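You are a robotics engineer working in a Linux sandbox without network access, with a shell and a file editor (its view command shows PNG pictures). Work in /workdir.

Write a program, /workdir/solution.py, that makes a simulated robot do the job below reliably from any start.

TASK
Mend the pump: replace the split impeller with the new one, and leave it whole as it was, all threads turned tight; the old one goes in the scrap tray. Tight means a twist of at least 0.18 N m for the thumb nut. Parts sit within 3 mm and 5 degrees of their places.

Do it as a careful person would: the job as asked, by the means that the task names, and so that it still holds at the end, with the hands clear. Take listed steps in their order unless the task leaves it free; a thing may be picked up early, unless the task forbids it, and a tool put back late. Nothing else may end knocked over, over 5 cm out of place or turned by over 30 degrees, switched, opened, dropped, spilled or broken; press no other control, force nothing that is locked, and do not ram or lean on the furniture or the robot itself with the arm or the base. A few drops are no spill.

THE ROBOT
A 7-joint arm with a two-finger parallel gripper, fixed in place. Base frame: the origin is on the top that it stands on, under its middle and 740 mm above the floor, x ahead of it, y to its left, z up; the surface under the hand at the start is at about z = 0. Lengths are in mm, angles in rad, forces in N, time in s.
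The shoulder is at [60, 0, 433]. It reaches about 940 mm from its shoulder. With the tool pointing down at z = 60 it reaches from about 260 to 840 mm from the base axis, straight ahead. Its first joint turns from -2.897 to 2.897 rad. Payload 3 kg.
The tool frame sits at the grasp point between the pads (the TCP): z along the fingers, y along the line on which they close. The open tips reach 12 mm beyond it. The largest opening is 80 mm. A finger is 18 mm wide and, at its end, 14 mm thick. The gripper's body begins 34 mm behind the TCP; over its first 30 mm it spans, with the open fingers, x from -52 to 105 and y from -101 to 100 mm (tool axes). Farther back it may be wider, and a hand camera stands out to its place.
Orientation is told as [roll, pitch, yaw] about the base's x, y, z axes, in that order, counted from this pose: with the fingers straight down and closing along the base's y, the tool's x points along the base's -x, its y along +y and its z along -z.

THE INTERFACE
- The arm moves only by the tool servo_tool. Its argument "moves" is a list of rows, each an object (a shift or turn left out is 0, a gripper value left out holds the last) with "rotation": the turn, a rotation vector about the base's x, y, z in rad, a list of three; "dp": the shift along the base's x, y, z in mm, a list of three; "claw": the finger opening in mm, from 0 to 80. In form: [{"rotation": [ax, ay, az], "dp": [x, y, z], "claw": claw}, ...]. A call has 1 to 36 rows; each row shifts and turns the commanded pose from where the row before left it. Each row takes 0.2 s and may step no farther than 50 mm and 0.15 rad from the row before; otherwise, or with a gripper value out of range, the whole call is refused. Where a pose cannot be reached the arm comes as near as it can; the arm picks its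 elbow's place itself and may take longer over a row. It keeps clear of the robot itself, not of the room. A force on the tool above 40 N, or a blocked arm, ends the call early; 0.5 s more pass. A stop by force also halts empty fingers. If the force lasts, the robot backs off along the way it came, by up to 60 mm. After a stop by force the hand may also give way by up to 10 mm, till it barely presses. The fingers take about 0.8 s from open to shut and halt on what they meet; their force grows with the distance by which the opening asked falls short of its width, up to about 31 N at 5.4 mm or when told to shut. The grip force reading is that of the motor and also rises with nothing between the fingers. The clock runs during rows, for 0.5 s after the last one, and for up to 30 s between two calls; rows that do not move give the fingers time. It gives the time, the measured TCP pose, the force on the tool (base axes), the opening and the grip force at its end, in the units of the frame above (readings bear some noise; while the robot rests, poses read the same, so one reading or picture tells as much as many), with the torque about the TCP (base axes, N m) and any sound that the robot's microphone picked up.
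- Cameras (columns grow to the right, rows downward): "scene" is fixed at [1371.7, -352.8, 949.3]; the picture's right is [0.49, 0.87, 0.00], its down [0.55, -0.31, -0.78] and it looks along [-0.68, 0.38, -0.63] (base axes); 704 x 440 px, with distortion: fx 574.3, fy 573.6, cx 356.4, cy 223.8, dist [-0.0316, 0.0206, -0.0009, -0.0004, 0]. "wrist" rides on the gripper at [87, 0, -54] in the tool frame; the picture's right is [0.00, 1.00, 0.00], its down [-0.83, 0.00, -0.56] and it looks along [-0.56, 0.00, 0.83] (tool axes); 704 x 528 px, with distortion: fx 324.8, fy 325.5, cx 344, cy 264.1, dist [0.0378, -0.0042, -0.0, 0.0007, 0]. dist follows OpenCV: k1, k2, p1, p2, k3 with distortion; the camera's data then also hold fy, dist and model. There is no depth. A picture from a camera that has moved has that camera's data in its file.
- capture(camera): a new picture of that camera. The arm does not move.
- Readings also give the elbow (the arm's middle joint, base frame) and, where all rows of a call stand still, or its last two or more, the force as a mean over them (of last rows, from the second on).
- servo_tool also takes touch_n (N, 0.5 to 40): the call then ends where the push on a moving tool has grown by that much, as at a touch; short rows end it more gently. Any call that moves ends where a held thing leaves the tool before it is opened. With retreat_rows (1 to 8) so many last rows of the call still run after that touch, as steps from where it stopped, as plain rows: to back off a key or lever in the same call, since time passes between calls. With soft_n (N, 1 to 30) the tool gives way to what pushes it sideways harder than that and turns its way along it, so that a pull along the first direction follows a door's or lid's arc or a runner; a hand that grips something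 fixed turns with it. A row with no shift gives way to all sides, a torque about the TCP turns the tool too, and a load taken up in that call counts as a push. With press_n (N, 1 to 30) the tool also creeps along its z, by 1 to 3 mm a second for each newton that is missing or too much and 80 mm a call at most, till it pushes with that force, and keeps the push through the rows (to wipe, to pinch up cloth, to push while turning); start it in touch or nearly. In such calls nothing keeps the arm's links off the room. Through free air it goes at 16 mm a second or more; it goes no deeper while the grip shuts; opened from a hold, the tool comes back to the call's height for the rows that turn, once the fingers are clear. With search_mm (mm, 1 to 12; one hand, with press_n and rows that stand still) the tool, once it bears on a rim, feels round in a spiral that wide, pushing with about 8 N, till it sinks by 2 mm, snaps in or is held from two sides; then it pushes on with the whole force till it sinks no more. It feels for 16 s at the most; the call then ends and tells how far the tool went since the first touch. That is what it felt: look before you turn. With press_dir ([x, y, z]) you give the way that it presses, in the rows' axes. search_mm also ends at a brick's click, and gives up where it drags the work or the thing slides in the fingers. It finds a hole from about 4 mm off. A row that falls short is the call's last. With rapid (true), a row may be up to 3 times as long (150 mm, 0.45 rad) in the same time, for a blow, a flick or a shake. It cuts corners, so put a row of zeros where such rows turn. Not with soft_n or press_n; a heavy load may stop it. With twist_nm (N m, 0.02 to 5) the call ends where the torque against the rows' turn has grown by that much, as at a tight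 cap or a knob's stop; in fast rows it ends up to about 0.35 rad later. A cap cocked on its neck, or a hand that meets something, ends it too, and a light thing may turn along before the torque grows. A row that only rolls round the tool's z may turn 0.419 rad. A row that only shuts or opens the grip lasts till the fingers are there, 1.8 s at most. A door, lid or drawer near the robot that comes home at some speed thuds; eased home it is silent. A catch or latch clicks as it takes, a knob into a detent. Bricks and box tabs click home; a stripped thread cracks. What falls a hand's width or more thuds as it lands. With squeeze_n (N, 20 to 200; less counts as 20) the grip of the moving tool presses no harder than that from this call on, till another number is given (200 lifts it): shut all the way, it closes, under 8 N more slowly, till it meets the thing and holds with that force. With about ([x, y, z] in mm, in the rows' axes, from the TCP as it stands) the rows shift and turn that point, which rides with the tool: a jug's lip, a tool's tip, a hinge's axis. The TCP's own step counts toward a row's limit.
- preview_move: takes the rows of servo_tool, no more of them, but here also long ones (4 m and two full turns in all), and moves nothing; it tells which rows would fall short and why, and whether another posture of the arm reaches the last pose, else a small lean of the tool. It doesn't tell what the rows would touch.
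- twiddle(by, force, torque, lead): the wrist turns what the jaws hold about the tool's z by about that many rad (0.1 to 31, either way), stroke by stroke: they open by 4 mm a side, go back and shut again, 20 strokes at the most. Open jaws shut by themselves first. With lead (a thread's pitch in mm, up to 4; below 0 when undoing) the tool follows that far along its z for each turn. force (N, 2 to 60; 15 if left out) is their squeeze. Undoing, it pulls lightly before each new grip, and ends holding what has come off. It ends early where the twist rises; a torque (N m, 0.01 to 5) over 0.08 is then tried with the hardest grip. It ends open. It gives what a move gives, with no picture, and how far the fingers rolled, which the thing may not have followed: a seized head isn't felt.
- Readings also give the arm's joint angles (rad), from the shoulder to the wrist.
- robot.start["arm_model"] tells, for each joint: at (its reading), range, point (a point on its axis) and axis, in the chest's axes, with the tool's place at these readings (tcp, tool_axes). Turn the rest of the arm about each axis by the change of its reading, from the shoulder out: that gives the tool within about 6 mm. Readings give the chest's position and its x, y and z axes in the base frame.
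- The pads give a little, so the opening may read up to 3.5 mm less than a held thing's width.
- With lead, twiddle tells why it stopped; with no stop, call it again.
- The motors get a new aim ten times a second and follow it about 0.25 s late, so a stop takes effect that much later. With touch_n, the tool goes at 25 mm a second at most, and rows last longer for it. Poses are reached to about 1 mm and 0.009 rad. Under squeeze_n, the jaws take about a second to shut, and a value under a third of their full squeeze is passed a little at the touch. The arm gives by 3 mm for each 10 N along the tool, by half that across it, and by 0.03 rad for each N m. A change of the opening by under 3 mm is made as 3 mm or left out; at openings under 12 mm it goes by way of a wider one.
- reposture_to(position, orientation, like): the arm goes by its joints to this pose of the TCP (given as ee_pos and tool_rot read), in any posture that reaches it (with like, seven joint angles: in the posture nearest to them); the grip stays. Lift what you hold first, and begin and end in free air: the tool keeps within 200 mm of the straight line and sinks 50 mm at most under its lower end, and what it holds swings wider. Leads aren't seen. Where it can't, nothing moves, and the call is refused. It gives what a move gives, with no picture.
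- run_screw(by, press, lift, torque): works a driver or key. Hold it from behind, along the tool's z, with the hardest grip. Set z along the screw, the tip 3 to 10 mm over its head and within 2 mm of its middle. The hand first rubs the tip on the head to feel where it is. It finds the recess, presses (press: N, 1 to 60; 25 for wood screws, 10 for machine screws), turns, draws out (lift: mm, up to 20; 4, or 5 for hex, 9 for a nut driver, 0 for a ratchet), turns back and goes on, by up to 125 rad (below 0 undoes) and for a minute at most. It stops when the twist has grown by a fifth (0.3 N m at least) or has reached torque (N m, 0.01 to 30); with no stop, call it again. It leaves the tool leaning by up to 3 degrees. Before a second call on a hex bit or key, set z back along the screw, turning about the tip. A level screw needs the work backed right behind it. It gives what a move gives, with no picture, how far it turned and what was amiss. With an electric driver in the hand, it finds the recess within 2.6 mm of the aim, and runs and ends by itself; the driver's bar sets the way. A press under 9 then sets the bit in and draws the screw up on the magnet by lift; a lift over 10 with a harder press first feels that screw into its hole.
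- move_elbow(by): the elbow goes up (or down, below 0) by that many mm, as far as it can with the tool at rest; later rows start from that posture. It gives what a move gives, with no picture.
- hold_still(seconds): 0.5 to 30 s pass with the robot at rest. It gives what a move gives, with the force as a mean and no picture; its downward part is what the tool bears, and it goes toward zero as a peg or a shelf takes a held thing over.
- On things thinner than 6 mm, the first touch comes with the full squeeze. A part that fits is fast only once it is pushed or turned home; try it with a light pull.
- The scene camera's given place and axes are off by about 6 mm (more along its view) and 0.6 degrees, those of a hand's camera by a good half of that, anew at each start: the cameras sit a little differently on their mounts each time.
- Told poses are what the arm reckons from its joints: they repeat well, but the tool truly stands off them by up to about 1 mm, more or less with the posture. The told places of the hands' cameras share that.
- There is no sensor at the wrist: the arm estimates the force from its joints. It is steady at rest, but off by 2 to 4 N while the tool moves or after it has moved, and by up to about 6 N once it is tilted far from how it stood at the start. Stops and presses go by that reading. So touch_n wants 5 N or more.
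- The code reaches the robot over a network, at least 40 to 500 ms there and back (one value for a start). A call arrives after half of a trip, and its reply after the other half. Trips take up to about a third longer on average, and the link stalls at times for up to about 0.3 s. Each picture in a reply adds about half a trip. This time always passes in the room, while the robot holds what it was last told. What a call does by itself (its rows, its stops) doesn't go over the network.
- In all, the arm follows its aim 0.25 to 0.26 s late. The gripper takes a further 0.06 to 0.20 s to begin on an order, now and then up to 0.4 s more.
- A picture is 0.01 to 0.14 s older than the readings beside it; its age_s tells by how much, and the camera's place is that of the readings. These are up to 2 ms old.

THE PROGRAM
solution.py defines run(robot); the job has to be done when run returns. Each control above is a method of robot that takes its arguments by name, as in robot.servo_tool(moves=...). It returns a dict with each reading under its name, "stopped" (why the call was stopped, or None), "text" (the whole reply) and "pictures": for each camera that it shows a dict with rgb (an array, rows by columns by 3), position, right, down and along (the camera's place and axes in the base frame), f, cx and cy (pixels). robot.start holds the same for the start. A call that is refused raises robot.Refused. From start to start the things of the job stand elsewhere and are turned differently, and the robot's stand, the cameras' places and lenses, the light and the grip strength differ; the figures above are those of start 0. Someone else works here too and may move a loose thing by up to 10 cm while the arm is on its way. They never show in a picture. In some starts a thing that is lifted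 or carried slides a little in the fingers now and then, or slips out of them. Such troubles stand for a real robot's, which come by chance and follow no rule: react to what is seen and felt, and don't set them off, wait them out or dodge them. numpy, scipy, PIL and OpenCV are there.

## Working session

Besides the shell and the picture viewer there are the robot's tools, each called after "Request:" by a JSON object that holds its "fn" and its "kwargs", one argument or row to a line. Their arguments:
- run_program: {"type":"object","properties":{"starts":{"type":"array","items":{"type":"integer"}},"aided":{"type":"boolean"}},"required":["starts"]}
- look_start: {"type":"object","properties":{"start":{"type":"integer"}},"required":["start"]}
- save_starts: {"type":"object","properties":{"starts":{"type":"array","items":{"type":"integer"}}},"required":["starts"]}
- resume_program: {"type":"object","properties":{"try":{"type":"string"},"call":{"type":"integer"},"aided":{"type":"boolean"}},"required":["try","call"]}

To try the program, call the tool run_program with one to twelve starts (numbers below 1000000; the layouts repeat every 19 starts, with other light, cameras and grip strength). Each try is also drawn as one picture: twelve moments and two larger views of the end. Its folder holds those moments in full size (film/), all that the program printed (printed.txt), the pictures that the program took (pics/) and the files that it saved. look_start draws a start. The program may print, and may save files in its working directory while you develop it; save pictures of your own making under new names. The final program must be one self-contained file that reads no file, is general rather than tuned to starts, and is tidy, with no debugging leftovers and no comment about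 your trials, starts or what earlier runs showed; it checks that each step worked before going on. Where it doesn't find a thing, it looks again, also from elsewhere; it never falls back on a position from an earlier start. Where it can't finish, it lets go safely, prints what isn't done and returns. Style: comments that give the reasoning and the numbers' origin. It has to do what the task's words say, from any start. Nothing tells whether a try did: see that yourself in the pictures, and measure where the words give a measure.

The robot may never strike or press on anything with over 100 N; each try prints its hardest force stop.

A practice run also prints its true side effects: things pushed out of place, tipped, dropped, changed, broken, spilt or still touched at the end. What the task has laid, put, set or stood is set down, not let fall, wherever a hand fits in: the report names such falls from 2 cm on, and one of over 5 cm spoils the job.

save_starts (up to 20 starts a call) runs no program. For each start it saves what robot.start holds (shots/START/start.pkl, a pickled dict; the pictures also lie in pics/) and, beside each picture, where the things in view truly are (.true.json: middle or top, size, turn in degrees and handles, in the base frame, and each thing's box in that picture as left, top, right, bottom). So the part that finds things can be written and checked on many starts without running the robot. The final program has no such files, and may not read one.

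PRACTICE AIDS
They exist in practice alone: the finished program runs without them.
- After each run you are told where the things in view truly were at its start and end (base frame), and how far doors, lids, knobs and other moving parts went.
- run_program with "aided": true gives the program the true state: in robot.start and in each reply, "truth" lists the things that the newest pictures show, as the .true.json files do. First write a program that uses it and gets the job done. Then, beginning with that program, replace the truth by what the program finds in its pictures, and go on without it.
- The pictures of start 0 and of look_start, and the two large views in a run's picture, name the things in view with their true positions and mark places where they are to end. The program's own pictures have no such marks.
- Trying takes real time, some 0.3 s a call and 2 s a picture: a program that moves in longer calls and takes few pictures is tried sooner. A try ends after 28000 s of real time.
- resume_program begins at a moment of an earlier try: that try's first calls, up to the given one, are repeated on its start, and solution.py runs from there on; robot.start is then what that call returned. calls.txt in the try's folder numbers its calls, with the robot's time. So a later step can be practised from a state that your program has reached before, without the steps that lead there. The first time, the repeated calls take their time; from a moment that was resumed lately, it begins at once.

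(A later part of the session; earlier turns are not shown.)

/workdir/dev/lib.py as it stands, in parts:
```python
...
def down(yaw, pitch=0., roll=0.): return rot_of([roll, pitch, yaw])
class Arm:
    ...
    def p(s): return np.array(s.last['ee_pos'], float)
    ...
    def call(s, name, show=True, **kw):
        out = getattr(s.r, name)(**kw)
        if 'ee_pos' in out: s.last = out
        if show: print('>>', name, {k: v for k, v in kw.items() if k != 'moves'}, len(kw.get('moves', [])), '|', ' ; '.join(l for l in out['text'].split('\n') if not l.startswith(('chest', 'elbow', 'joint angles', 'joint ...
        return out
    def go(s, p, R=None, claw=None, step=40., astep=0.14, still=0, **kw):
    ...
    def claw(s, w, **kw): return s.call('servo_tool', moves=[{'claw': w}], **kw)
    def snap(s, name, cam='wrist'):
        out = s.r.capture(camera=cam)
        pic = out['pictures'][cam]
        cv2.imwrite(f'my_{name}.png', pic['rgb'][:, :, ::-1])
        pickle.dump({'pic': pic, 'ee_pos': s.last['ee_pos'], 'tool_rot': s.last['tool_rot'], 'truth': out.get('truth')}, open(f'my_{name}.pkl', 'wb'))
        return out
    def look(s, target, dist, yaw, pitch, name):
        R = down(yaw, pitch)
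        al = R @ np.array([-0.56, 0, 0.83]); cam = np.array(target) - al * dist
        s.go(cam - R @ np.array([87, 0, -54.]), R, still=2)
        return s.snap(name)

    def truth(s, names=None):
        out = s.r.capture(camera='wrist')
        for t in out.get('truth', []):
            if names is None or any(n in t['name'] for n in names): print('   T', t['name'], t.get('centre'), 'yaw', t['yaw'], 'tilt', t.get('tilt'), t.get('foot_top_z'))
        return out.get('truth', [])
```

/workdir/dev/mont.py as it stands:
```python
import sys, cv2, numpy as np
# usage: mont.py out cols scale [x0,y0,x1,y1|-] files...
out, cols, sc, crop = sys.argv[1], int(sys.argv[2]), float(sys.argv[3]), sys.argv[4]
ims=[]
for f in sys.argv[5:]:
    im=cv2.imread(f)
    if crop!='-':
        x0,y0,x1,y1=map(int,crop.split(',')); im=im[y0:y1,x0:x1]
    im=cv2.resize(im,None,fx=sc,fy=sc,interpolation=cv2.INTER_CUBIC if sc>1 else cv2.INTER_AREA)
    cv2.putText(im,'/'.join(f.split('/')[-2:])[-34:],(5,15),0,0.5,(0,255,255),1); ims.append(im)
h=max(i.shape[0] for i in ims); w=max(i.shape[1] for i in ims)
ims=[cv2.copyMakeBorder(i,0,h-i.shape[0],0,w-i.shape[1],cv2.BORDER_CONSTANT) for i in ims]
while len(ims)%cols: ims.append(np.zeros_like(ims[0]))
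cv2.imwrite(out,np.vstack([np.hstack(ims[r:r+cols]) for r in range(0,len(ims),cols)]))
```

```bash
cd /workdir; cat runs/003_start0/calls.txt; cat dev/lib.py > solution.py; cat >> solution.py <<'EOF'
def run(robot):
    a = Arm(robot)
    N = np.array([550-28.3, 145-28.3])
    a.go([*N, 136], down(a.last['tool_rot'][2]), still=2, step=20)
    for i in range(3):
        o = a.call('twiddle', by=-12.6, force=30, lead=-1.0)
        a.truth(['nut']); a.snap(f'g{i+2}')
        if o['grip_width'] < 34: break
    a.go(a.p+[0,0,30], step=8)
    a.truth(['nut']); a.snap('lift')
    a.go(a.p+[0,0,30], down(-1.6))
    a.go(a.p, down(0))
    a.snap('held')
    a.go([450, -50, 200])
    a.go([450, -50, 40])
    a.go([450, -50, 20], touch_n=6, step=3)
    a.snap('put'); a.truth(['nut'])
    a.claw(45)
    a.go(a.p+[0,0,60]); a.snap('put2'); a.truth(['nut'])
    a.go([450, -50, 230])
    N = np.array([550+28.3, 145+28.3])
    a.go([*N, 230])
    a.go([*N, 131], down(0), still=2, step=20)
    for i in range(3):
        o = a.call('twiddle', by=-31, force=30, lead=-1.0)
        a.truth(['nut']); a.snap(f'h{i+2}')
        if o['grip_width'] < 34: break
EOF
```

```text
1 1.8 s servo_tool
2 3.8 s servo_tool
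3 3.9 s capture
4 28.5 s twiddle
5 28.5 s capture
6 28.7 s capture
7 89.7 s twiddle
8 89.8 s capture
9 89.9 s capture
10 149.9 s twiddle
11 150.0 s capture
12 150.1 s capture
```

Request:
{"fn": "resume_program", "kwargs": {
  "try": "003_start0",
  "call": 10,
  "aided": true
}}

```text
start 0: the program ran to its end; ended at 201 s after 27 calls; force stops 0; side effects: none; picture: runs/004_start0/film.png
truly, at the start (base frame, mm): new impeller middle [421.0, 57.0, 11.0], turned 112.0 degrees; pump chamber middle [557.0, 145.0, 83.0], turned 0.0 degrees; inlet cover middle [550.0, 145.0, 106.0], turned 0.0 degrees; thumb nut middle [578.0, 173.0, 118.0], turned 0.0 degrees; thumb nut middle [522.0, 117.0, 118.0], turned 0.0 degrees; scrap tray top [694.0, 194.0, 4.0], turned 112.0 degrees; green cotton reel middle [370.0, -185.0, 28.0], turned -3.0 degrees; purple cotton reel middle [730.0, -105.0, 28.0], turned -1.0 degrees
truly, at the end (base frame, mm): new impeller middle [421.0, 57.0, 11.0], turned 112.0 degrees; pump chamber middle [557.0, 145.0, 83.0], turned 0.0 degrees; inlet cover middle [550.0, 145.0, 107.0], turned 0.0 degrees; thumb nut middle [578.0, 173.0, 118.0], turned 0.0 degrees; thumb nut middle [629.0, -190.0, 13.0], turned 12.0 degrees; split impeller middle [550.0, 145.0, 84.0], turned 0.0 degrees; scrap tray top [694.0, 194.0, 4.0], turned 112.0 degrees; scrap tray middle [694.0, 194.0, 15.0], turned 112.0 degrees; pump leaflet middle [636.0, 464.0, 133.0], turned -2.0 degrees; purple cotton reel middle [730.0, -105.0, 28.0], turned -1.0 degrees
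4, 183.7] ; tool_rot: [0.007, -0.003, -1.559] ; F: [-0.3, 0.4, -0.5] ; moment: [-0.04, 0.08, 0.14] ; w: 25.0 ; gf: 31.6 ; out of reach, approached as far as the arm can: row 4 (row 4: joint 7 at its end (1 is at the shoulder); short by 3.0 mm and 0.0 rad)
>> servo_tool {'touch_n': 6} 9 | time: 192.4 ; ee_pos: [514.3, 81.6, 178.7] ; tool_rot: [0.016, -0.005, -1.567] ; F: [0.5, -0.4, 0.2] ; moment: [0.36, 0.1, 0.06] ; w: 25.0 ; gf: 30.8 ; out of reach, approached as far as the arm can: row 4 (row 4: joint 7 at its end (1 is at the shoulder); short by 4.0 mm and 0.017 rad)
   T thumb nut [578.0, 173.0, 118.0] yaw 0.0 tilt 0 [102.0, 134.0]
   T thumb nut [515.0, 82.0, 166.0] yaw 89.0 tilt 1 [150.0, 183.0]
>> servo_tool {} 1 | time: 193.7 ; ee_pos: [514.3, 81.7, 178.7] ; tool_rot: [0.016, -0.007, -1.567] ; F: [0.4, -0.3, 0.3] ; mean force: [0.39, -0.35, 0.3] ; moment: [0.36, 0.09, 0.06] ; w: 44.9 ; gf: 0.1 ; heard: thud, thud
>> servo_tool {} 2 | time: 194.8 ; ee_pos: [514.5, 80.6, 238.6] ; tool_rot: [0.017, -0.004, -1.581] ; F: [-1.3, -1.0, -0.8] ; moment: [0.08, 0.0, 0.05] ; w: 44.9 ; gf: 0.1
   T thumb nut [578.0, 173.0, 118.0] yaw 0.0 tilt 0 [102.0, 134.0]
   T thumb nut [629.0, -190.0, 13.0] yaw 12.0 tilt 90 [-5.0, 31.0]
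>> servo_tool {} 4 | time: 195.9 ; ee_pos: [514.5, 80.4, 238.3] ; tool_rot: [0.016, -0.005, -1.581] ; F: [-1.5, -0.9, -0.5] ; moment: [0.0, -0.07, 0.02] ; w: 44.9 ; gf: 0.1 ; out of reach, approached as far as the arm can: row 1 (row 1: joint 7 at its end (1 is at the shoulder); short by 36.0 mm and 0.017 rad)
>> servo_tool {} 3 | time: 197.1 ; ee_pos: [578.7, 173.6, 229.9] ; tool_rot: [0.014, -0.009, -1.583] ; F: [-0.3, -0.6, -1.5] ; moment: [0.21, -0.04, 0.04] ; w: 44.9 ; gf: 0.1
>> servo_tool {} 14 | time: 197.8 ; ee_pos: [578.8, 173.6, 224.8] ; tool_rot: [0.014, -0.005, -1.499] ; F: [-0.8, -1.4, -1.4] ; moment: [0.28, 0.14, 0.03] ; w: 44.9 ; gf: 0.1 ; out of reach, approached as far as the arm can: row 1 (row 1: joint 7 at its end (1 is at the shoulder); short by 3.0 mm and 0.052 rad)
>> twiddle {'by': -31, 'force': 30, 'lead': -1.0} 0 | time: 200.2 ; ee_pos: [578.7, 173.6, 224.7] ; tool_rot: [0.014, -0.005, -1.501] ; F: [-0.7, -1.4, -1.3] ; mean force: [-0.68, -1.35, -1.27] ; moment: [0.29, 0.16, 0.01] ; w: 0.0 ; gf: 22.5 ; fingers rolled: 0.0 ; strokes: 0 ; stopped: the jaws are shut, and hold nothing
   T thumb nut [578.0, 173.0, 118.0] yaw 0.0 tilt 0 [102.0, 134.0]
   T thumb nut [629.0, -190.0, 13.0] yaw 12.0 tilt 90 [-5.0, 31.0]
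```

```bash
cd /workdir; head -n 14 runs/004_start0/printed.txt | cut -c1-420; R=runs/004_start0; python3 dev/mont.py dev/m.png 3 0.9 - $R/my_g2.png $R/my_lift.png $R/my_held.png $R/my_put.png $R/my_put2.png $R/my_h2.png
```

```text
>> servo_tool {} 3 | time: 151.1 ; ee_pos: [522.0, 116.5, 136.2] ; tool_rot: [-0.002, -0.002, -3.049] ; F: [-0.5, -2.3, -0.6] ; mean force: [-0.3, -2.18, -0.6] ; moment: [0.44, -0.03, 0.12] ; w: 38.9 ; gf: 0.0
>> twiddle {'by': -12.6, 'force': 30, 'lead': -1.0} 0 | time: 182.4 ; ee_pos: [520.9, 116.1, 140.7] ; tool_rot: [-0.004, -0.007, -2.004] ; F: [0.1, -0.2, -2.0] ; moment: [0.19, -0.13, 0.13] ; w: 25.0 ; gf: 31.3 ; fingers rolled: -7.33 ; strokes: 3 ; stopped: it has come off its thread and is still held
   T thumb nut [578.0, 173.0, 118.0] yaw 0.0 tilt 0 [102.0, 134.0]
   T thumb nut [521.0, 117.0, 128.0] yaw 64.0 tilt 0 [112.0, 144.0]
>> servo_tool {} 4 | time: 184.1 ; ee_pos: [520.8, 115.7, 171.2] ; tool_rot: [-0.004, -0.007, -2.004] ; F: [-1.1, -1.0, -1.3] ; moment: [0.29, 0.02, -0.07] ; w: 25.0 ; gf: 30.5
   T thumb nut [578.0, 173.0, 118.0] yaw 0.0 tilt 0 [102.0, 134.0]
   T thumb nut [521.0, 116.0, 159.0] yaw 64.0 tilt 0 [143.0, 175.0]
>> servo_tool {} 3 | time: 185.6 ; ee_pos: [521.3, 115.4, 201.7] ; tool_rot: [0.002, 0.001, -1.601] ; F: [-0.7, -0.2, -0.5] ; moment: [0.05, 0.04, 0.12] ; w: 25.0 ; gf: 30.5
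>> servo_tool {} 12 | time: 186.6 ; ee_pos: [520.8, 116.0, 201.4] ; tool_rot: [0.0, 0.002, -1.525] ; F: [-3.1, -1.2, -1.2] ; moment: [0.31, -0.31, 0.06] ; w: 25.0 ; gf: 30.8 ; out of reach, approached as far as the arm can: row 1 (row 1: joint 7 at its end (1 is at the shoulder); short by 0.0 mm and 0.052 rad)
>> servo_tool {} 5 | time: 187.5 ; ee_pos: [519.6, 111.1, 202.2] ; tool_rot: [-0.002, 0.002, -1.523] ; F: [-2.3, -1.8, -0.7] ; moment: [0.38, -0.1, 0.08] ; w: 25.0 ; gf: 30.9 ; out of reach, approached as far as the arm can: row 1 (row 1: joint 7 at its end (1 is at the shoulder); short by 31.0 mm and 0.0 rad)
>> servo_tool {} 6 | time: 188.3 ; ee_pos: [518.5, 102.2, 195.8] ; tool_rot: [0.005, -0.001, -1.541] ; F: [-1.9, -0.6, -1.0] ; moment: [0.04, 0.05, 0.02] ; w: 25.0 ; gf: 30.8 ; out of reach, approached as far as the arm can: row 1 (row 1: joint 7 at its end (1 is at the shoulder); short by 29.0 mm and 0.017 rad)
>> servo_tool {'touch_n': 6} 36 | time: 189.7 ; ee_pos: [517.6, 95.1, 190.2] ; tool_rot: [0.007, -0.002, -1.55] ; F: [-0.3, -1.3, -1.0] ; moment: [0.38, 0.04, 0.21] ; w: 25.0 ; gf: 30.7 ; out of reach, approached as far as the arm can: row 4 (row 4: joint 7 at its end (1 is at the shoulder); short by 4.0 mm and 0.017 rad)
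>> servo_tool {'touch_n': 6} 36 | time: 191.1 ; ee_pos: [515.8, 88.4, 183.7] ; tool_rot: [0.007, -0.003, -1.559] ; F: [-0.3, 0.4, -0.5] ; moment: [-0.04, 0.08, 0.14] ; w: 25.0 ; gf: 31.6 ; out of reach, approached as far as the arm can: row 4 (row 4: joint 7 at its end (1 is at the shoulder); short by 3.0 mm and 0.0 rad)
>> servo_tool {'touch_n': 6} 9 | time: 192.4 ; ee_pos: [514.3, 81.6, 178.7] ; tool_rot: [0.016, -0.005, -1.567] ; F: [0.5, -0.4, 0.2] ; moment: [0.36, 0.1, 0.06] ; w: 25.0 ; gf: 30.8 ; out of reach, approached as far as the arm can: row 4 (row 4: joint 7 at its end (1 is at the shoulder); short by 4.0 mm and 0.017 rad)
```

View /workdir/dev/m.png

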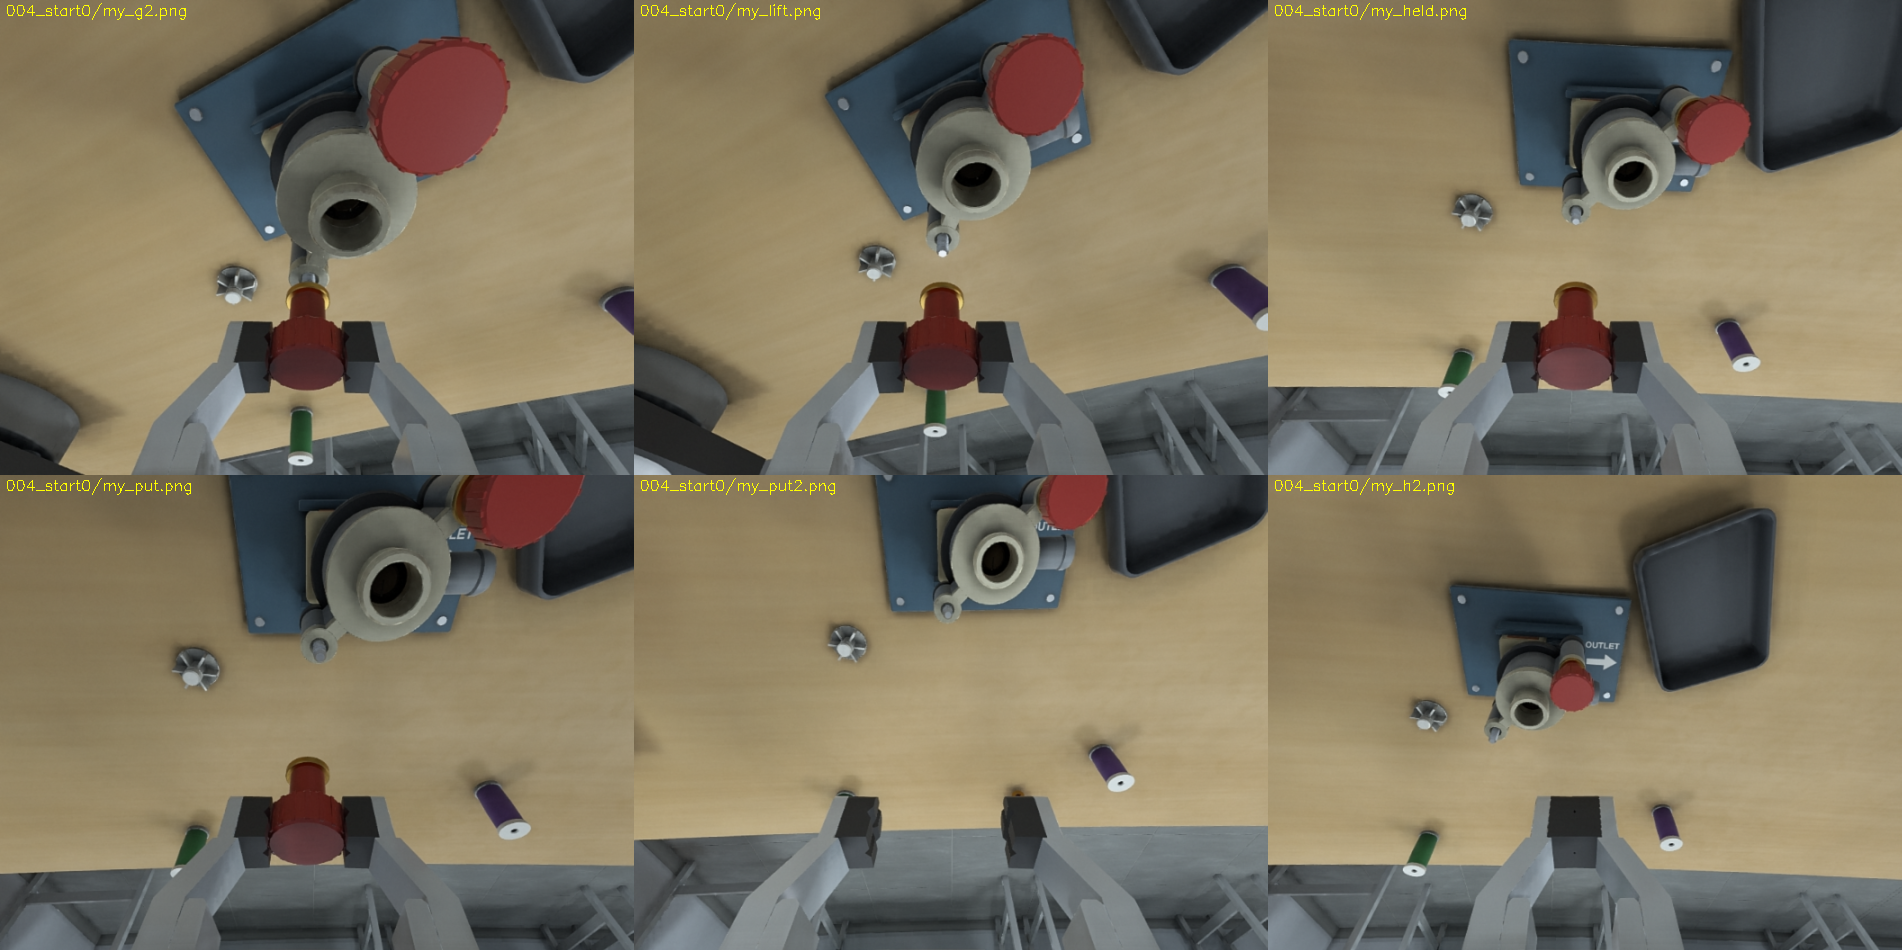

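```bash
cd /workdir; python3 - <<'EOF'
s=open('dev/lib.py').read()
s+='''
    def rows(s, rows, **kw): return s.call('servo_tool', moves=rows, **kw)
    def must(s, *a, **k):
        o = s.go(*a, **k)
        if o['stopped'] or 'out of reach' in o['text']: raise SystemExit('stopped')
        return o
    def spin(s, ang, dz=0., claw=None, pre=(), post=(), **kw):
        n = int(np.ceil(abs(ang) / 0.41))
        return s.rows(list(pre) + [{'rotation': [0, 0, ang / n], 'dp': [0, 0, dz / n]}] * n + list(post), **kw)
    def setdown(s, xy, z, claw):
        s.must([*xy, s.p[2]]); s.must([*xy, z + 8])
        o = s.go([*xy, z - 4], touch_n=6, step=2)
        s.claw(claw); s.must(s.p + [0, 0, 60])
'''
open('dev/lib.py','w').write(s)
EOF
cat dev/lib.py > solution.py; cat >> solution.py <<'EOF'
def run(robot):
    a = Arm(robot)
    N = np.array([550-28.3, 145-28.3])
    a.go([*N, 200], down(0), claw=45)
    for d in [0.3,0.3,0.3,0.3,0.3,0.3,-0.3,-0.3,-0.3,-0.3,-0.3,-0.3,0,0]:
        a.rows([{'dp':[0,d,0]}])
    for d in [5,-5,5,-5]:
        a.rows([{'dp':[0,d,0]}])
    for d in [0.004,0.004,0.004,-0.004,-0.004,-0.004]:
        a.rows([{'rotation':[0,0,d]}])
    for k, N in enumerate([np.array([550-28.3, 145-28.3]), np.array([550+28.3, 145+28.3])]):
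        a.must([*N, 200], down(0), claw=45)
        a.must([*N, 200], down(-0.7))
        a.must([*N, 131], down(-0.7), still=2, step=20)
        for i in range(14):
            a.claw(0)
            a.spin(3.0, 3/6.283)
            if i in (0, 5, 10, 11, 12, 13): a.truth(['nut'])
            if i == 13: break
            a.claw(36, show=False)
            a.spin(-3.0, show=False)
        a.must(a.p+[0,0,20], step=4)
        a.truth(['nut'])
        a.must(a.p+[0,0,40])
        a.spin(-2.3)
        a.setdown([470+60*k, -60], 29, 45); a.truth(['nut'])
        a.must([*a.p[:2], 200])
    a.look([550, 145, 100], 150, 0, 0, 'p0')
    a.look([550, 145, 100], 150, 0.8, 0.0, 'p1')
    a.look([550, 145, 100], 150, 0, 0.55, 'p4')
    a.must([550,145,200], down(0))
EOF
```

```text
(no output)
```

Request:
{"fn": "run_program", "kwargs": {
  "starts": [0],
  "aided": true
}}

```text
start 0: the program ran to its end; ended at 252 s after 180 calls; force stops 0; side effects: none; picture: runs/005_start0/film.png
truly, at the start (base frame, mm): new impeller middle [421.0, 57.0, 11.0], turned 112.0 degrees; pump chamber middle [557.0, 145.0, 83.0], turned 0.0 degrees; inlet cover middle [550.0, 145.0, 106.0], turned 0.0 degrees; thumb nut middle [578.0, 173.0, 118.0], turned 0.0 degrees; thumb nut middle [522.0, 117.0, 118.0], turned 0.0 degrees; scrap tray top [694.0, 194.0, 4.0], turned 112.0 degrees; green cotton reel middle [370.0, -185.0, 28.0], turned -3.0 degrees; purple cotton reel middle [730.0, -105.0, 28.0], turned -1.0 degrees
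truly, at the end (base frame, mm): new impeller middle [421.0, 57.0, 11.0], turned 112.0 degrees; pump chamber middle [557.0, 145.0, 83.0], turned 0.0 degrees; inlet cover middle [550.0, 145.0, 107.0], turned 0.0 degrees; thumb nut middle [532.0, -60.0, 16.0], turned 118.0 degrees; thumb nut middle [470.0, -60.0, 16.0], turned 117.0 degrees; split impeller middle [550.0, 145.0, 84.0], turned 0.0 degrees; scrap tray top [694.0, 194.0, 4.0], turned 112.0 degrees; scrap tray middle [694.0, 194.0, 15.0], turned 112.0 degrees; pump leaflet middle [636.0, 464.0, 133.0], turned -2.0 degrees; purple cotton reel middle [730.0, -105.0, 28.0], turned -1.0 degrees; green cotton reel middle [370.0, -185.0, 28.0], turned -3.0 degrees
 -60.0, 16.0] yaw 117.0 tilt 0 [0.0, 32.0]
>> servo_tool {} 1 | time: 233.5 ; ee_pos: [578.4, 174.2, 201.4] ; tool_rot: [0.002, 0.0, 2.302] ; F: [-1.8, -0.4, -1.4] ; moment: [0.2, -0.18, -0.2] ; w: 24.7 ; gf: 31.5
>> servo_tool {} 6 | time: 235.5 ; ee_pos: [578.4, 173.6, 201.5] ; tool_rot: [0.0, 0.004, 0.01] ; F: [-1.6, -0.6, -0.4] ; moment: [0.27, -0.12, -0.03] ; w: 24.7 ; gf: 31.0
>> servo_tool {} 6 | time: 237.4 ; ee_pos: [529.3, -59.6, 201.8] ; tool_rot: [0.0, 0.002, 0.0] ; F: [-0.7, 0.7, 0.4] ; moment: [0.13, 0.12, 0.07] ; w: 24.7 ; gf: 31.0
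>> servo_tool {} 5 | time: 239.0 ; ee_pos: [529.6, -59.9, 36.9] ; tool_rot: [0.0, 0.002, 0.001] ; F: [0.2, -1.7, 0.9] ; moment: [0.39, 0.03, 0.02] ; w: 24.5 ; gf: 30.5
>> servo_tool {'touch_n': 6} 6 | time: 240.4 ; ee_pos: [530.8, -60.3, 33.3] ; tool_rot: [0.0, 0.002, 0.0] ; F: [-0.6, -1.2, 1.3] ; moment: [0.1, 0.15, 0.24] ; w: 24.5 ; gf: 31.0 ; stopped in row 4: the force on the tool changed by as much as was asked; the commanded pose now lies on the row's line, as far along as the tool got
>> servo_tool {} 1 | time: 241.4 ; ee_pos: [530.7, -60.2, 33.2] ; tool_rot: [0.0, 0.002, 0.0] ; F: [-0.4, -1.1, 1.1] ; mean force: [-0.36, -1.07, 1.0] ; moment: [0.09, 0.16, 0.24] ; w: 44.4 ; gf: 0.1
>> servo_tool {} 2 | time: 242.4 ; ee_pos: [530.1, -60.0, 92.8] ; tool_rot: [0.0, 0.002, 0.0] ; F: [-0.2, 0.2, -0.4] ; moment: [0.1, -0.07, -0.12] ; w: 44.4 ; gf: 0.1
   T thumb nut [532.0, -60.0, 16.0] yaw 118.0 tilt 0 [0.0, 32.0]
   T thumb nut [470.0, -60.0, 16.0] yaw 117.0 tilt 0 [0.0, 32.0]
>> servo_tool {} 3 | time: 243.7 ; ee_pos: [529.7, -60.1, 200.5] ; tool_rot: [0.002, 0.0, 0.0] ; F: [0.4, 0.0, -0.2] ; moment: [-0.04, 0.2, -0.13] ; w: 44.4 ; gf: 0.0
>> servo_tool {} 8 | time: 245.9 ; ee_pos: [553.4, 145.7, 170.7] ; tool_rot: [0.0, 0.002, 0.0] ; F: [1.0, -1.3, 0.0] ; mean force: [0.42, -0.88, -0.41] ; moment: [0.29, 0.08, -0.08] ; w: 44.4 ; gf: 0.1
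>> servo_tool {} 8 | time: 248.2 ; ee_pos: [552.5, 146.5, 170.1] ; tool_rot: [-0.002, 0.003, 0.797] ; F: [0.4, -0.8, -0.3] ; mean force: [0.33, -0.78, -0.54] ; moment: [0.15, 0.08, 0.0] ; w: 44.4 ; gf: 0.1
>> servo_tool {} 9 | time: 250.8 ; ee_pos: [589.0, 145.4, 158.3] ; tool_rot: [0.0, 0.547, 0.009] ; F: [0.1, -2.2, -0.5] ; mean force: [0.15, -2.13, -0.59] ; moment: [0.19, 0.11, 0.0] ; w: 44.4 ; gf: 0.0
>> servo_tool {} 4 | time: 252.3 ; ee_pos: [550.3, 144.0, 199.8] ; tool_rot: [0.009, -0.004, -0.004] ; F: [-0.3, -0.8, 0.5] ; moment: [0.24, -0.05, -0.15] ; w: 44.4 ; gf: 0.0
```

```bash
cd /workdir; sed -e 's/>> servo_tool//; s/mean force[^;]*;//; s/ee_pos: //; s/tool_rot: //' runs/005_start0/printed.txt | head -n 82 | cut -c1-200
```

```text
 {} 6 | time: 1.8 ; [521.8, 117.3, 199.5] ; [-0.002, 0.002, -0.003] ; F: [-1.0, -0.5, -1.5] ; moment: [0.1, -0.15, -0.04] ; w: 45.1 ; gf: 0.1
 {} 1 | time: 2.6 ; [521.7, 116.8, 199.7] ; [0.0, 0.0, -0.003] ; F: [-0.7, -0.7, -1.3] ; moment: [0.11, -0.11, -0.03] ; w: 45.1 ; gf: 0.2
 {} 1 | time: 3.4 ; [521.7, 116.8, 199.7] ; [0.0, 0.0, -0.003] ; F: [-0.9, -0.6, -1.4] ; moment: [0.1, -0.13, -0.04] ; w: 45.1 ; gf: 0.0
 {} 1 | time: 4.1 ; [522.2, 117.7, 199.6] ; [0.0, 0.0, -0.003] ; F: [-0.5, -0.7, -1.5] ; moment: [0.11, -0.11, 0.11] ; w: 45.1 ; gf: 0.1
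 {} 1 | time: 4.9 ; [522.2, 117.7, 199.6] ; [0.0, 0.0, -0.003] ; F: [-0.4, -0.4, -1.3] ; moment: [0.08, -0.12, 0.11] ; w: 45.1 ; gf: 0.0
 {} 1 | time: 5.7 ; [522.2, 117.7, 199.6] ; [0.0, 0.0, -0.003] ; F: [-0.4, -0.6, -1.3] ; moment: [0.09, -0.12, 0.12] ; w: 45.1 ; gf: 0.2
 {} 1 | time: 6.5 ; [521.4, 119.1, 199.7] ; [0.0, 0.0, -0.002] ; F: [0.0, -0.3, -1.8] ; moment: [0.17, -0.21, 0.14] ; w: 45.1 ; gf: 0.0
 {} 1 | time: 7.3 ; [521.4, 118.9, 199.7] ; [0.0, 0.0, -0.003] ; F: [0.1, -0.2, -1.7] ; moment: [0.17, -0.19, 0.14] ; w: 45.1 ; gf: 0.0
 {} 1 | time: 8.1 ; [521.1, 117.8, 199.7] ; [0.0, 0.0, -0.003] ; F: [0.6, -0.2, -1.1] ; moment: [0.16, -0.04, 0.12] ; w: 45.1 ; gf: 0.1
 {} 1 | time: 8.8 ; [521.8, 117.4, 199.6] ; [0.0, 0.0, -0.003] ; F: [0.7, -0.4, -0.7] ; moment: [0.04, -0.06, 0.15] ; w: 45.1 ; gf: 0.0
 {} 1 | time: 9.6 ; [521.8, 117.5, 199.7] ; [0.0, 0.0, -0.003] ; F: [0.7, -0.5, -0.8] ; moment: [0.06, -0.07, 0.15] ; w: 45.1 ; gf: 0.1
 {} 1 | time: 10.4 ; [521.3, 116.6, 199.6] ; [0.0, 0.0, -0.003] ; F: [0.8, -0.2, -1.0] ; moment: [-0.04, 0.05, 0.07] ; w: 45.1 ; gf: 0.1
 {} 1 | time: 11.2 ; [521.3, 116.6, 199.6] ; [0.0, 0.0, -0.003] ; F: [0.9, -0.2, -0.6] ; moment: [-0.04, 0.07, 0.06] ; w: 45.1 ; gf: 0.1
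 {} 1 | time: 12.0 ; [521.3, 116.6, 199.6] ; [0.0, 0.0, -0.003] ; F: [0.8, -0.3, -0.8] ;  moment: [-0.03, 0.05, 0.07] ; w: 45.1 ; gf: 0.0
 {} 1 | time: 12.8 ; [521.3, 116.6, 199.5] ; [0.0, 0.0, -0.003] ; F: [0.9, -0.2, -0.9] ;  moment: [-0.04, 0.06, 0.07] ; w: 45.1 ; gf: 0.0
 {} 1 | time: 13.6 ; [521.6, 121.2, 199.5] ; [0.0, 0.002, -0.002] ; F: [-0.2, -1.7, -0.1] ; moment: [0.13, -0.07, -0.04] ; w: 45.1 ; gf: 0.0
 {} 1 | time: 14.3 ; [521.7, 116.2, 200.0] ; [0.0, 0.0, -0.003] ; F: [0.3, -0.8, 0.2] ; moment: [0.15, 0.13, 0.18] ; w: 45.1 ; gf: 0.1
 {} 1 | time: 15.1 ; [521.6, 121.6, 200.0] ; [0.0, 0.002, -0.002] ; F: [0.6, -1.0, -1.4] ; moment: [0.25, 0.08, 0.15] ; w: 45.1 ; gf: 0.1
 {} 1 | time: 15.9 ; [521.6, 116.4, 199.9] ; [0.0, 0.0, -0.003] ; F: [0.9, -0.1, -0.7] ; moment: [0.08, 0.16, 0.18] ; w: 45.1 ; gf: 0.0
 {} 1 | time: 16.7 ; [521.6, 116.4, 199.7] ; [0.0, 0.0, 0.005] ; F: [0.8, 0.1, -0.6] ; moment: [0.25, 0.15, 0.06] ; w: 45.1 ; gf: 0.1
 {} 1 | time: 17.5 ; [521.6, 116.4, 199.8] ; [0.0, 0.0, 0.005] ; F: [0.8, -0.1, -0.6] ; moment: [0.26, 0.14, 0.06] ; w: 45.1 ; gf: 0.0
 {} 1 | time: 18.3 ; [521.6, 116.4, 199.8] ; [0.0, 0.0, 0.016] ; F: [0.6, 0.0, -0.7] ; moment: [0.19, 0.18, -0.01] ; w: 45.1 ; gf: 0.0
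 {} 1 | time: 19.1 ; [521.6, 116.5, 199.7] ; [0.0, 0.0, 0.005] ; F: [0.9, 0.6, -0.8] ; moment: [0.2, 0.08, 0.01] ; w: 45.1 ; gf: 0.0
 {} 1 | time: 19.8 ; [521.6, 116.4, 199.7] ; [0.0, 0.0, 0.005] ; F: [1.0, 0.5, -0.6] ; moment: [0.2, 0.08, 0.01] ; w: 45.1 ; gf: 0.0
 {} 1 | time: 20.6 ; [521.6, 116.5, 199.7] ; [0.0, 0.0, -0.004] ; F: [1.0, 0.3, -0.9] ; moment: [0.29, 0.12, -0.05] ; w: 45.1 ; gf: 0.1
 {} 1 | time: 21.4 ; [521.5, 116.5, 200.1] ; [0.0, 0.0, 0.005] ; F: [0.4, 0.0, -0.5] ; moment: [0.19, -0.01, 0.12] ; w: 45.1 ; gf: 0.0
 {} 6 | time: 23.2 ; [521.8, 116.9, 200.0] ; [0.002, 0.0, -0.703] ; F: [0.4, 1.1, 1.3] ; moment: [-0.13, 0.04, 0.05] ; w: 45.1 ; gf: 0.1
 {} 6 | time: 25.0 ; [521.7, 116.0, 131.9] ; [0.0, 0.0, -0.7] ; F: [0.3, 0.1, 1.2] ;  moment: [-0.05, 0.21, -0.01] ; w: 45.1 ; gf: 0.1
 {} 1 | time: 26.2 ; [521.9, 116.2, 131.9] ; [0.002, 0.0, -0.7] ; F: [1.3, 1.0, 1.0] ;  moment: [-0.01, 0.19, 0.04] ; w: 24.7 ; gf: 31.9
 {} 8 | time: 28.4 ; [521.6, 116.4, 132.2] ; [0.002, 0.0, 2.304] ; F: [-2.7, 0.1, -0.1] ; moment: [0.19, -0.27, 0.09] ; w: 24.7 ; gf: 30.7
   T thumb nut [578.0, 173.0, 118.0] yaw 0.0 tilt 0 [102.0, 134.0]
   T thumb nut [522.0, 117.0, 118.0] yaw 172.0 tilt 0 [102.0, 134.0]
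 {} 1 | time: 32.9 ; [521.8, 115.9, 132.4] ; [-0.005, 0.0, -0.695] ; F: [0.4, 0.4, -1.4] ;  moment: [0.02, 0.0, -0.11] ; w: 25.0 ; gf: 31.3
 {} 8 | time: 35.1 ; [521.2, 116.8, 132.7] ; [-0.005, 0.0, 2.307] ; F: [-1.9, 0.9, -3.0] ; moment: [0.3, 0.17, 0.04] ; w: 25.0 ; gf: 30.6
 {} 1 | time: 39.5 ; [522.0, 116.2, 133.3] ; [-0.005, 0.002, -0.702] ; F: [-0.3, -1.5, -0.8] ;  moment: [0.17, 0.03, 0.09] ; w: 25.0 ; gf: 30.9
 {} 8 | time: 41.6 ; [521.3, 116.8, 133.5] ; [-0.004, 0.003, 2.309] ; F: [-4.8, 0.4, 0.2] ; moment: [0.17, -0.35, 0.09] ; w: 25.0 ; gf: 30.5
 {} 1 | time: 45.8 ; [521.7, 116.1, 134.2] ; [0.0, 0.004, -0.698] ; F: [-1.0, -1.3, 0.2] ;  moment: [0.12, 0.26, 0.08] ; w: 24.7 ; gf: 30.8
 {} 8 | time: 48.0 ; [521.2, 116.6, 134.3] ; [0.0, 0.001, 2.306] ; F: [-3.4, 0.7, -0.5] ; moment: [0.22, 0.02, 0.09] ; w: 24.7 ; gf: 30.8
 {} 1 | time: 52.3 ; [521.7, 116.4, 134.6] ; [-0.004, -0.005, -0.7] ; F: [0.4, -1.1, 0.0] ;  moment: [0.25, -0.09, -0.03] ; w: 25.0 ; gf: 31.0
 {} 8 | time: 55.3 ; [521.4, 116.6, 134.9] ; [-0.007, 0.002, 2.305] ; F: [0.9, -0.5, -3.3] ; moment: [0.22, -0.03, 0.13] ; w: 25.0 ; gf: 31.1
 {} 1 | time: 60.6 ; [521.8, 116.4, 135.4] ; [0.0, 0.002, -0.696] ; F: [-2.4, -1.5, 0.4] ;  moment: [0.12, -0.13, 0.08] ; w: 25.0 ; gf: 31.5
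 {} 8 | time: 62.8 ; [521.6, 116.6, 135.7] ; [0.0, 0.002, 2.306] ; F: [-0.5, -0.2, -1.4] ; moment: [0.22, -0.04, 0.11] ; w: 25.0 ; gf: 31.7
   T thumb nut [578.0, 173.0, 118.0] yaw 0.0 tilt 0 [102.0, 134.0]
   T thumb nut [522.0, 117.0, 121.0] yaw -47.0 tilt 0 [105.0, 137.0]
 {} 1 | time: 67.3 ; [521.7, 116.3, 136.0] ; [-0.002, -0.001, -0.7] ; F: [-2.1, -0.6, -0.2] ;  moment: [0.0, -0.05, 0.09] ; w: 25.0 ; gf: 31.2
 {} 8 | time: 69.6 ; [521.6, 116.2, 136.3] ; [0.0, -0.002, 2.307] ; F: [1.0, 1.0, -3.1] ; moment: [0.09, 0.02, -0.03] ; w: 25.0 ; gf: 31.1
 {} 1 | time: 73.8 ; [522.0, 116.0, 136.7] ; [-0.007, 0.004, -0.698] ; F: [-1.1, 0.9, -0.3] ;  moment: [-0.05, 0.03, 0.2] ; w: 25.0 ; gf: 30.9
 {} 8 | time: 76.7 ; [521.7, 116.6, 137.0] ; [-0.007, 0.004, 2.301] ; F: [0.2, 0.3, -2.8] ; moment: [0.03, -0.33, 0.15] ; w: 25.0 ; gf: 30.8
 {} 1 | time: 81.8 ; [521.7, 116.5, 137.5] ; [0.0, 0.003, -0.698] ; F: [1.5, -1.5, 0.0] ;  moment: [0.15, 0.3, -0.01] ; w: 25.0 ; gf: 31.5
 {} 8 | time: 84.8 ; [521.8, 116.3, 137.8] ; [0.0, 0.002, 2.304] ; F: [0.9, -1.0, -1.3] ; moment: [0.21, -0.08, 0.19] ; w: 25.0 ; gf: 30.8
 {} 1 | time: 89.9 ; [521.5, 116.4, 138.5] ; [-0.007, -0.003, -0.702] ; F: [-0.2, 0.2, -0.2] ;  moment: [0.17, 0.05, 0.08] ; w: 24.7 ; gf: 30.8
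 {} 8 | time: 92.9 ; [521.4, 116.4, 138.8] ; [-0.004, 0.002, 2.306] ; F: [-0.8, -1.0, -1.8] ; moment: [0.42, -0.08, 0.08] ; w: 24.7 ; gf: 31.2
 {} 1 | time: 97.8 ; [521.7, 116.3, 139.7] ; [-0.007, 0.003, -0.7] ; F: [-0.5, -2.4, -0.5] ;  moment: [0.28, -0.08, -0.12] ; w: 24.7 ; gf: 31.0
 {} 8 | time: 100.0 ; [521.4, 116.4, 140.0] ; [-0.003, 0.002, 2.305] ; F: [-1.2, 1.4, 1.6] ; moment: [0.03, -0.21, 0.05] ; w: 24.7 ; gf: 30.9
   T thumb nut [578.0, 173.0, 118.0] yaw 0.0 tilt 0 [102.0, 134.0]
   T thumb nut [522.0, 117.0, 123.0] yaw 94.0 tilt 0 [107.0, 139.0]
 {} 1 | time: 104.5 ; [521.6, 116.4, 140.7] ; [-0.003, 0.004, -0.694] ; F: [-2.4, -2.1, 1.4] ;  moment: [0.22, -0.12, -0.09] ; w: 24.7 ; gf: 31.0
 {} 8 | time: 106.7 ; [521.6, 116.5, 141.0] ; [-0.002, 0.002, 2.304] ; F: [0.5, -1.8, 0.5] ; moment: [0.08, -0.06, 0.24] ; w: 24.7 ; gf: 30.8
   T thumb nut [578.0, 173.0, 118.0] yaw 0.0 tilt 0 [102.0, 134.0]
   T thumb nut [522.0, 117.0, 124.0] yaw -95.0 tilt 0 [108.0, 140.0]
 {} 1 | time: 111.1 ; [521.8, 116.4, 141.7] ; [0.0, 0.004, -0.7] ; F: [-0.7, 0.7, -0.3] ;  moment: [-0.14, 0.01, 0.0] ; w: 24.7 ; gf: 31.0
 {} 8 | time: 113.3 ; [522.1, 116.6, 141.8] ; [0.002, -0.003, 2.304] ; F: [-0.8, 0.3, 0.4] ; moment: [0.03, 0.05, 0.04] ; w: 24.7 ; gf: 31.1
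   T thumb nut [578.0, 173.0, 118.0] yaw 0.0 tilt 0 [102.0, 134.0]
   T thumb nut [522.0, 117.0, 124.0] yaw 77.0 tilt 0 [108.0, 140.0]
 {} 1 | time: 117.8 ; [522.3, 116.0, 142.5] ; [0.0, 0.004, -0.695] ; F: [-0.5, -0.1, -0.5] ;  moment: [0.17, -0.01, 0.09] ; w: 24.7 ; gf: 31.3
 {} 8 | time: 120.0 ; [521.5, 116.9, 142.6] ; [-0.001, 0.002, 2.307] ; F: [-1.2, 0.0, -1.4] ; moment: [0.06, -0.1, 0.05] ; w: 24.7 ; gf: 30.5
   T thumb nut [578.0, 173.0, 118.0] yaw 0.0 tilt 0 [102.0, 134.0]
   T thumb nut [522.0, 117.0, 124.0] yaw -111.0 tilt 0 [108.0, 140.0]
 {} 5 | time: 121.7 ; [522.1, 116.5, 163.0] ; [-0.002, 0.002, 2.304] ; F: [-1.3, -1.0, -0.5] ; moment: [0.15, -0.06, 0.09] ; w: 24.5 ; gf: 30.6
   T thumb nut [578.0, 173.0, 118.0] yaw 0.0 tilt 0 [102.0, 134.0]
   T thumb nut [522.0, 117.0, 145.0] yaw -111.0 tilt 0 [129.0, 161.0]
 {} 1 | time: 122.8 ; [521.5, 116.7, 202.1] ; [-0.002, 0.002, 2.304] ; F: [-0.5, -1.1, 0.4] ; moment: [0.13, -0.11, -0.02] ; w: 24.5 ; gf: 30.7
 {} 6 | time: 124.6 ; [521.6, 116.5, 202.2] ; [-0.003, 0.0, 0.01] ; F: [-0.4, -0.6, 0.3] ; moment: [0.18, 0.23, -0.05] ; w: 24.7 ; gf: 30.7
 {} 5 | time: 126.2 ; [470.1, -60.6, 203.0] ; [-0.005, 0.0, 0.003] ; F: [-0.7, 0.1, -0.5] ; moment: [0.07, 0.19, 0.1] ; w: 24.5 ; gf: 30.4
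 {} 5 | time: 127.7 ; [470.1, -60.1, 36.8] ; [-0.007, 0.0, 0.003] ; F: [-0.5, -2.0, -1.0] ; moment: [0.28, -0.08, 0.1] ; w: 24.7 ; gf: 31.1
 {'touch_n': 6} 6 | time: 129.0 ; [470.5, -60.0, 34.7] ; [-0.005, 0.002, 0.004] ; F: [0.1, -1.1, -0.1] ; moment: [0.16, -0.05, -0.01] ; w: 24.5 ; gf: 30.9 ; stopped in row 3: the force on the tool cha
 {} 1 | time: 130.2 ; [470.5, -60.0, 34.6] ; [-0.007, 0.002, 0.003] ; F: [0.3, -1.1, 0.0] ;  moment: [0.16, -0.02, -0.01] ; w: 44.4 ; gf: 0.0
 {} 2 | time: 131.3 ; [470.0, -59.2, 94.3] ; [-0.005, 0.0, 0.004] ; F: [-0.1, -0.5, 0.2] ; moment: [0.1, -0.04, 0.08] ; w: 44.4 ; gf: 0.0
   T thumb nut [578.0, 173.0, 118.0] yaw 0.0 tilt 0 [102.0, 134.0]
   T thumb nut [470.0, -60.0, 16.0] yaw 117.0 tilt 0 [0.0, 32.0]
 {} 3 | time: 132.6 ; [469.4, -59.9, 199.7] ; [-0.005, 0.0, 0.004] ; F: [-1.0, 0.4, -0.2] ; moment: [-0.02, -0.02, 0.05] ; w: 44.4 ; gf: 0.0
 {} 7 | time: 135.3 ; [579.7, 172.5, 200.2] ; [0.0, -0.002, 0.001] ; F: [-0.2, -0.4, 0.7] ; moment: [0.18, 0.02, -0.18] ; w: 44.4 ; gf: 0.1
```

```bash
cd /workdir; tail -n 3 runs/005_start0/calls.txt; cat dev/lib.py > solution.py; cat >> solution.py <<'EOF'
def run(robot):
    a = Arm(robot)
    Y=np.pi/4
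    a.must([550,145,200], down(Y), claw=50)
    a.must([550,145,116], down(Y), still=2)
    a.snap('c0')
    a.claw(0); a.snap('c1')
    a.must(a.p+[0,0,20], step=4); a.truth(['cover']); a.snap('c2')
    a.must(a.p+[0,0,50]); a.snap('c3')
    a.setdown([480, 20], 20, 50); a.truth(['cover']); a.snap('c4')
    a.must([480,20,200])
    a.look([550, 145, 95], 150, 0, 0, 'k0')
    a.look([550, 145, 95], 150, 0, 0.55, 'k1')
    a.must([550,145,200], down(Y), claw=75)
    a.must([550,145,150], down(Y), claw=75); a.snap('k2')
EOF
```

```text
178 250.8 s servo_tool
179 250.8 s capture
180 252.3 s servo_tool
```

Request:
{"fn": "resume_program", "kwargs": {
  "try": "005_start0",
  "call": 180,
  "aided": true
}}

```text
start 0: the program ran to its end; ended at 275 s after 25 calls; force stops 0; side effects: none; picture: runs/006_start0/film.png
truly, at the start (base frame, mm): new impeller middle [421.0, 57.0, 11.0], turned 112.0 degrees; pump chamber middle [557.0, 145.0, 83.0], turned 0.0 degrees; inlet cover middle [550.0, 145.0, 106.0], turned 0.0 degrees; thumb nut middle [578.0, 173.0, 118.0], turned 0.0 degrees; thumb nut middle [522.0, 117.0, 118.0], turned 0.0 degrees; scrap tray top [694.0, 194.0, 4.0], turned 112.0 degrees; green cotton reel middle [370.0, -185.0, 28.0], turned -3.0 degrees; purple cotton reel middle [730.0, -105.0, 28.0], turned -1.0 degrees
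truly, at the end (base frame, mm): new impeller middle [421.0, 57.0, 11.0], turned 112.0 degrees; pump chamber middle [557.0, 145.0, 83.0], turned 0.0 degrees; inlet cover middle [480.0, 19.0, 11.0], turned 0.0 degrees; thumb nut middle [532.0, -60.0, 16.0], turned 118.0 degrees; thumb nut middle [470.0, -60.0, 16.0], turned 117.0 degrees; split impeller middle [550.0, 145.0, 84.0], turned 0.0 degrees; scrap tray top [694.0, 194.0, 4.0], turned 112.0 degrees; scrap tray middle [694.0, 194.0, 15.0], turned 112.0 degrees; pump leaflet middle [636.0, 464.0, 133.0], turned -2.0 degrees; purple cotton reel middle [730.0, -105.0, 28.0], turned -1.0 degrees; green cotton reel middle [370.0, -185.0, 28.0], turned -3.0 degrees
14, -1.41, 1.2] ; moment: [0.2, 0.05, 0.02] ; w: 24.7 ; gf: 31.1
>> servo_tool {} 5 | time: 258.7 ; ee_pos: [549.9, 145.6, 136.2] ; tool_rot: [-0.002, 0.002, 0.782] ; F: [-0.6, -1.6, -0.9] ; moment: [0.34, 0.07, -0.02] ; w: 24.7 ; gf: 30.8
   T inlet cover [549.0, 145.0, 127.0] yaw 0.0 tilt 0 [116.0, 137.0]
>> servo_tool {} 2 | time: 259.9 ; ee_pos: [549.9, 145.6, 186.2] ; tool_rot: [0.0, 0.002, 0.784] ; F: [0.1, 0.2, -0.7] ; moment: [0.17, -0.01, 0.08] ; w: 24.7 ; gf: 30.3
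>> servo_tool {} 4 | time: 261.5 ; ee_pos: [479.9, 20.5, 186.0] ; tool_rot: [0.0, 0.0, 0.782] ; F: [-0.9, -0.7, 0.5] ; moment: [0.27, 0.1, -0.06] ; w: 24.7 ; gf: 30.8
>> servo_tool {} 4 | time: 262.9 ; ee_pos: [480.4, 19.5, 28.4] ; tool_rot: [-0.002, 0.002, 0.784] ; F: [-0.9, -0.5, 2.4] ; moment: [0.03, -0.05, 0.18] ; w: 24.7 ; gf: 31.1
>> servo_tool {'touch_n': 6} 7 | time: 264.1 ; ee_pos: [480.2, 19.5, 25.7] ; tool_rot: [-0.002, 0.002, 0.784] ; F: [0.3, 0.0, 2.1] ; moment: [0.16, 0.2, 0.1] ; w: 24.7 ; gf: 31.5 ; stopped in row 3: the force on the tool changed by as much as was asked; the commanded pose now lies on the row's line, as far along as the tool got
>> servo_tool {} 1 | time: 265.3 ; ee_pos: [480.2, 19.5, 25.7] ; tool_rot: [-0.002, 0.002, 0.784] ; F: [0.3, 0.0, 1.8] ; mean force: [0.35, -0.02, 1.92] ; moment: [0.16, 0.2, 0.09] ; w: 49.7 ; gf: 0.1
>> servo_tool {} 2 | time: 266.3 ; ee_pos: [479.6, 19.7, 85.8] ; tool_rot: [-0.002, 0.001, 0.782] ; F: [-0.7, 0.5, 0.6] ; moment: [0.03, 0.01, 0.09] ; w: 49.7 ; gf: 0.1
   T inlet cover [480.0, 19.0, 11.0] yaw 0.0 tilt 0 [0.0, 21.0]
>> servo_tool {} 3 | time: 267.7 ; ee_pos: [479.7, 20.1, 200.1] ; tool_rot: [0.0, 0.0, 0.784] ; F: [-1.0, -0.8, -0.9] ; moment: [0.11, -0.1, -0.07] ; w: 49.7 ; gf: 0.0
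>> servo_tool {} 8 | time: 269.9 ; ee_pos: [553.1, 144.7, 165.3] ; tool_rot: [-0.003, 0.004, 0.0] ; F: [0.2, -1.0, -0.6] ; mean force: [0.39, -0.8, -0.86] ; moment: [0.18, -0.06, 0.12] ; w: 49.7 ; gf: 0.0
>> servo_tool {} 6 | time: 271.8 ; ee_pos: [590.0, 144.9, 153.9] ; tool_rot: [0.002, 0.548, -0.002] ; F: [-1.2, -1.9, -0.4] ; mean force: [-1.08, -2.06, -0.1] ; moment: [0.14, -0.04, 0.0] ; w: 49.7 ; gf: 0.1
>> servo_tool {} 7 | time: 273.9 ; ee_pos: [550.0, 145.4, 199.7] ; tool_rot: [0.0, 0.0, 0.787] ; F: [0.6, -1.3, -2.5] ; moment: [0.27, 0.02, 0.01] ; w: 74.6 ; gf: 0.0
>> servo_tool {} 2 | time: 274.9 ; ee_pos: [550.2, 144.9, 150.0] ; tool_rot: [-0.001, 0.0, 0.789] ; F: [0.0, -1.4, 0.0] ; moment: [0.23, -0.04, 0.13] ; w: 74.6 ; gf: 0.0
```

```bash
cd /workdir; R=runs/006_start0; python3 dev/mont.py dev/m.png 4 1.5 180,110,510,450 runs/005_start0/my_p0.png runs/005_start0/my_p4.png $R/my_c0.png $R/my_c3.png $R/my_c4.png $R/my_k0.png $R/my_k1.png $R/my_k2.png
```

```text
(no output)
```

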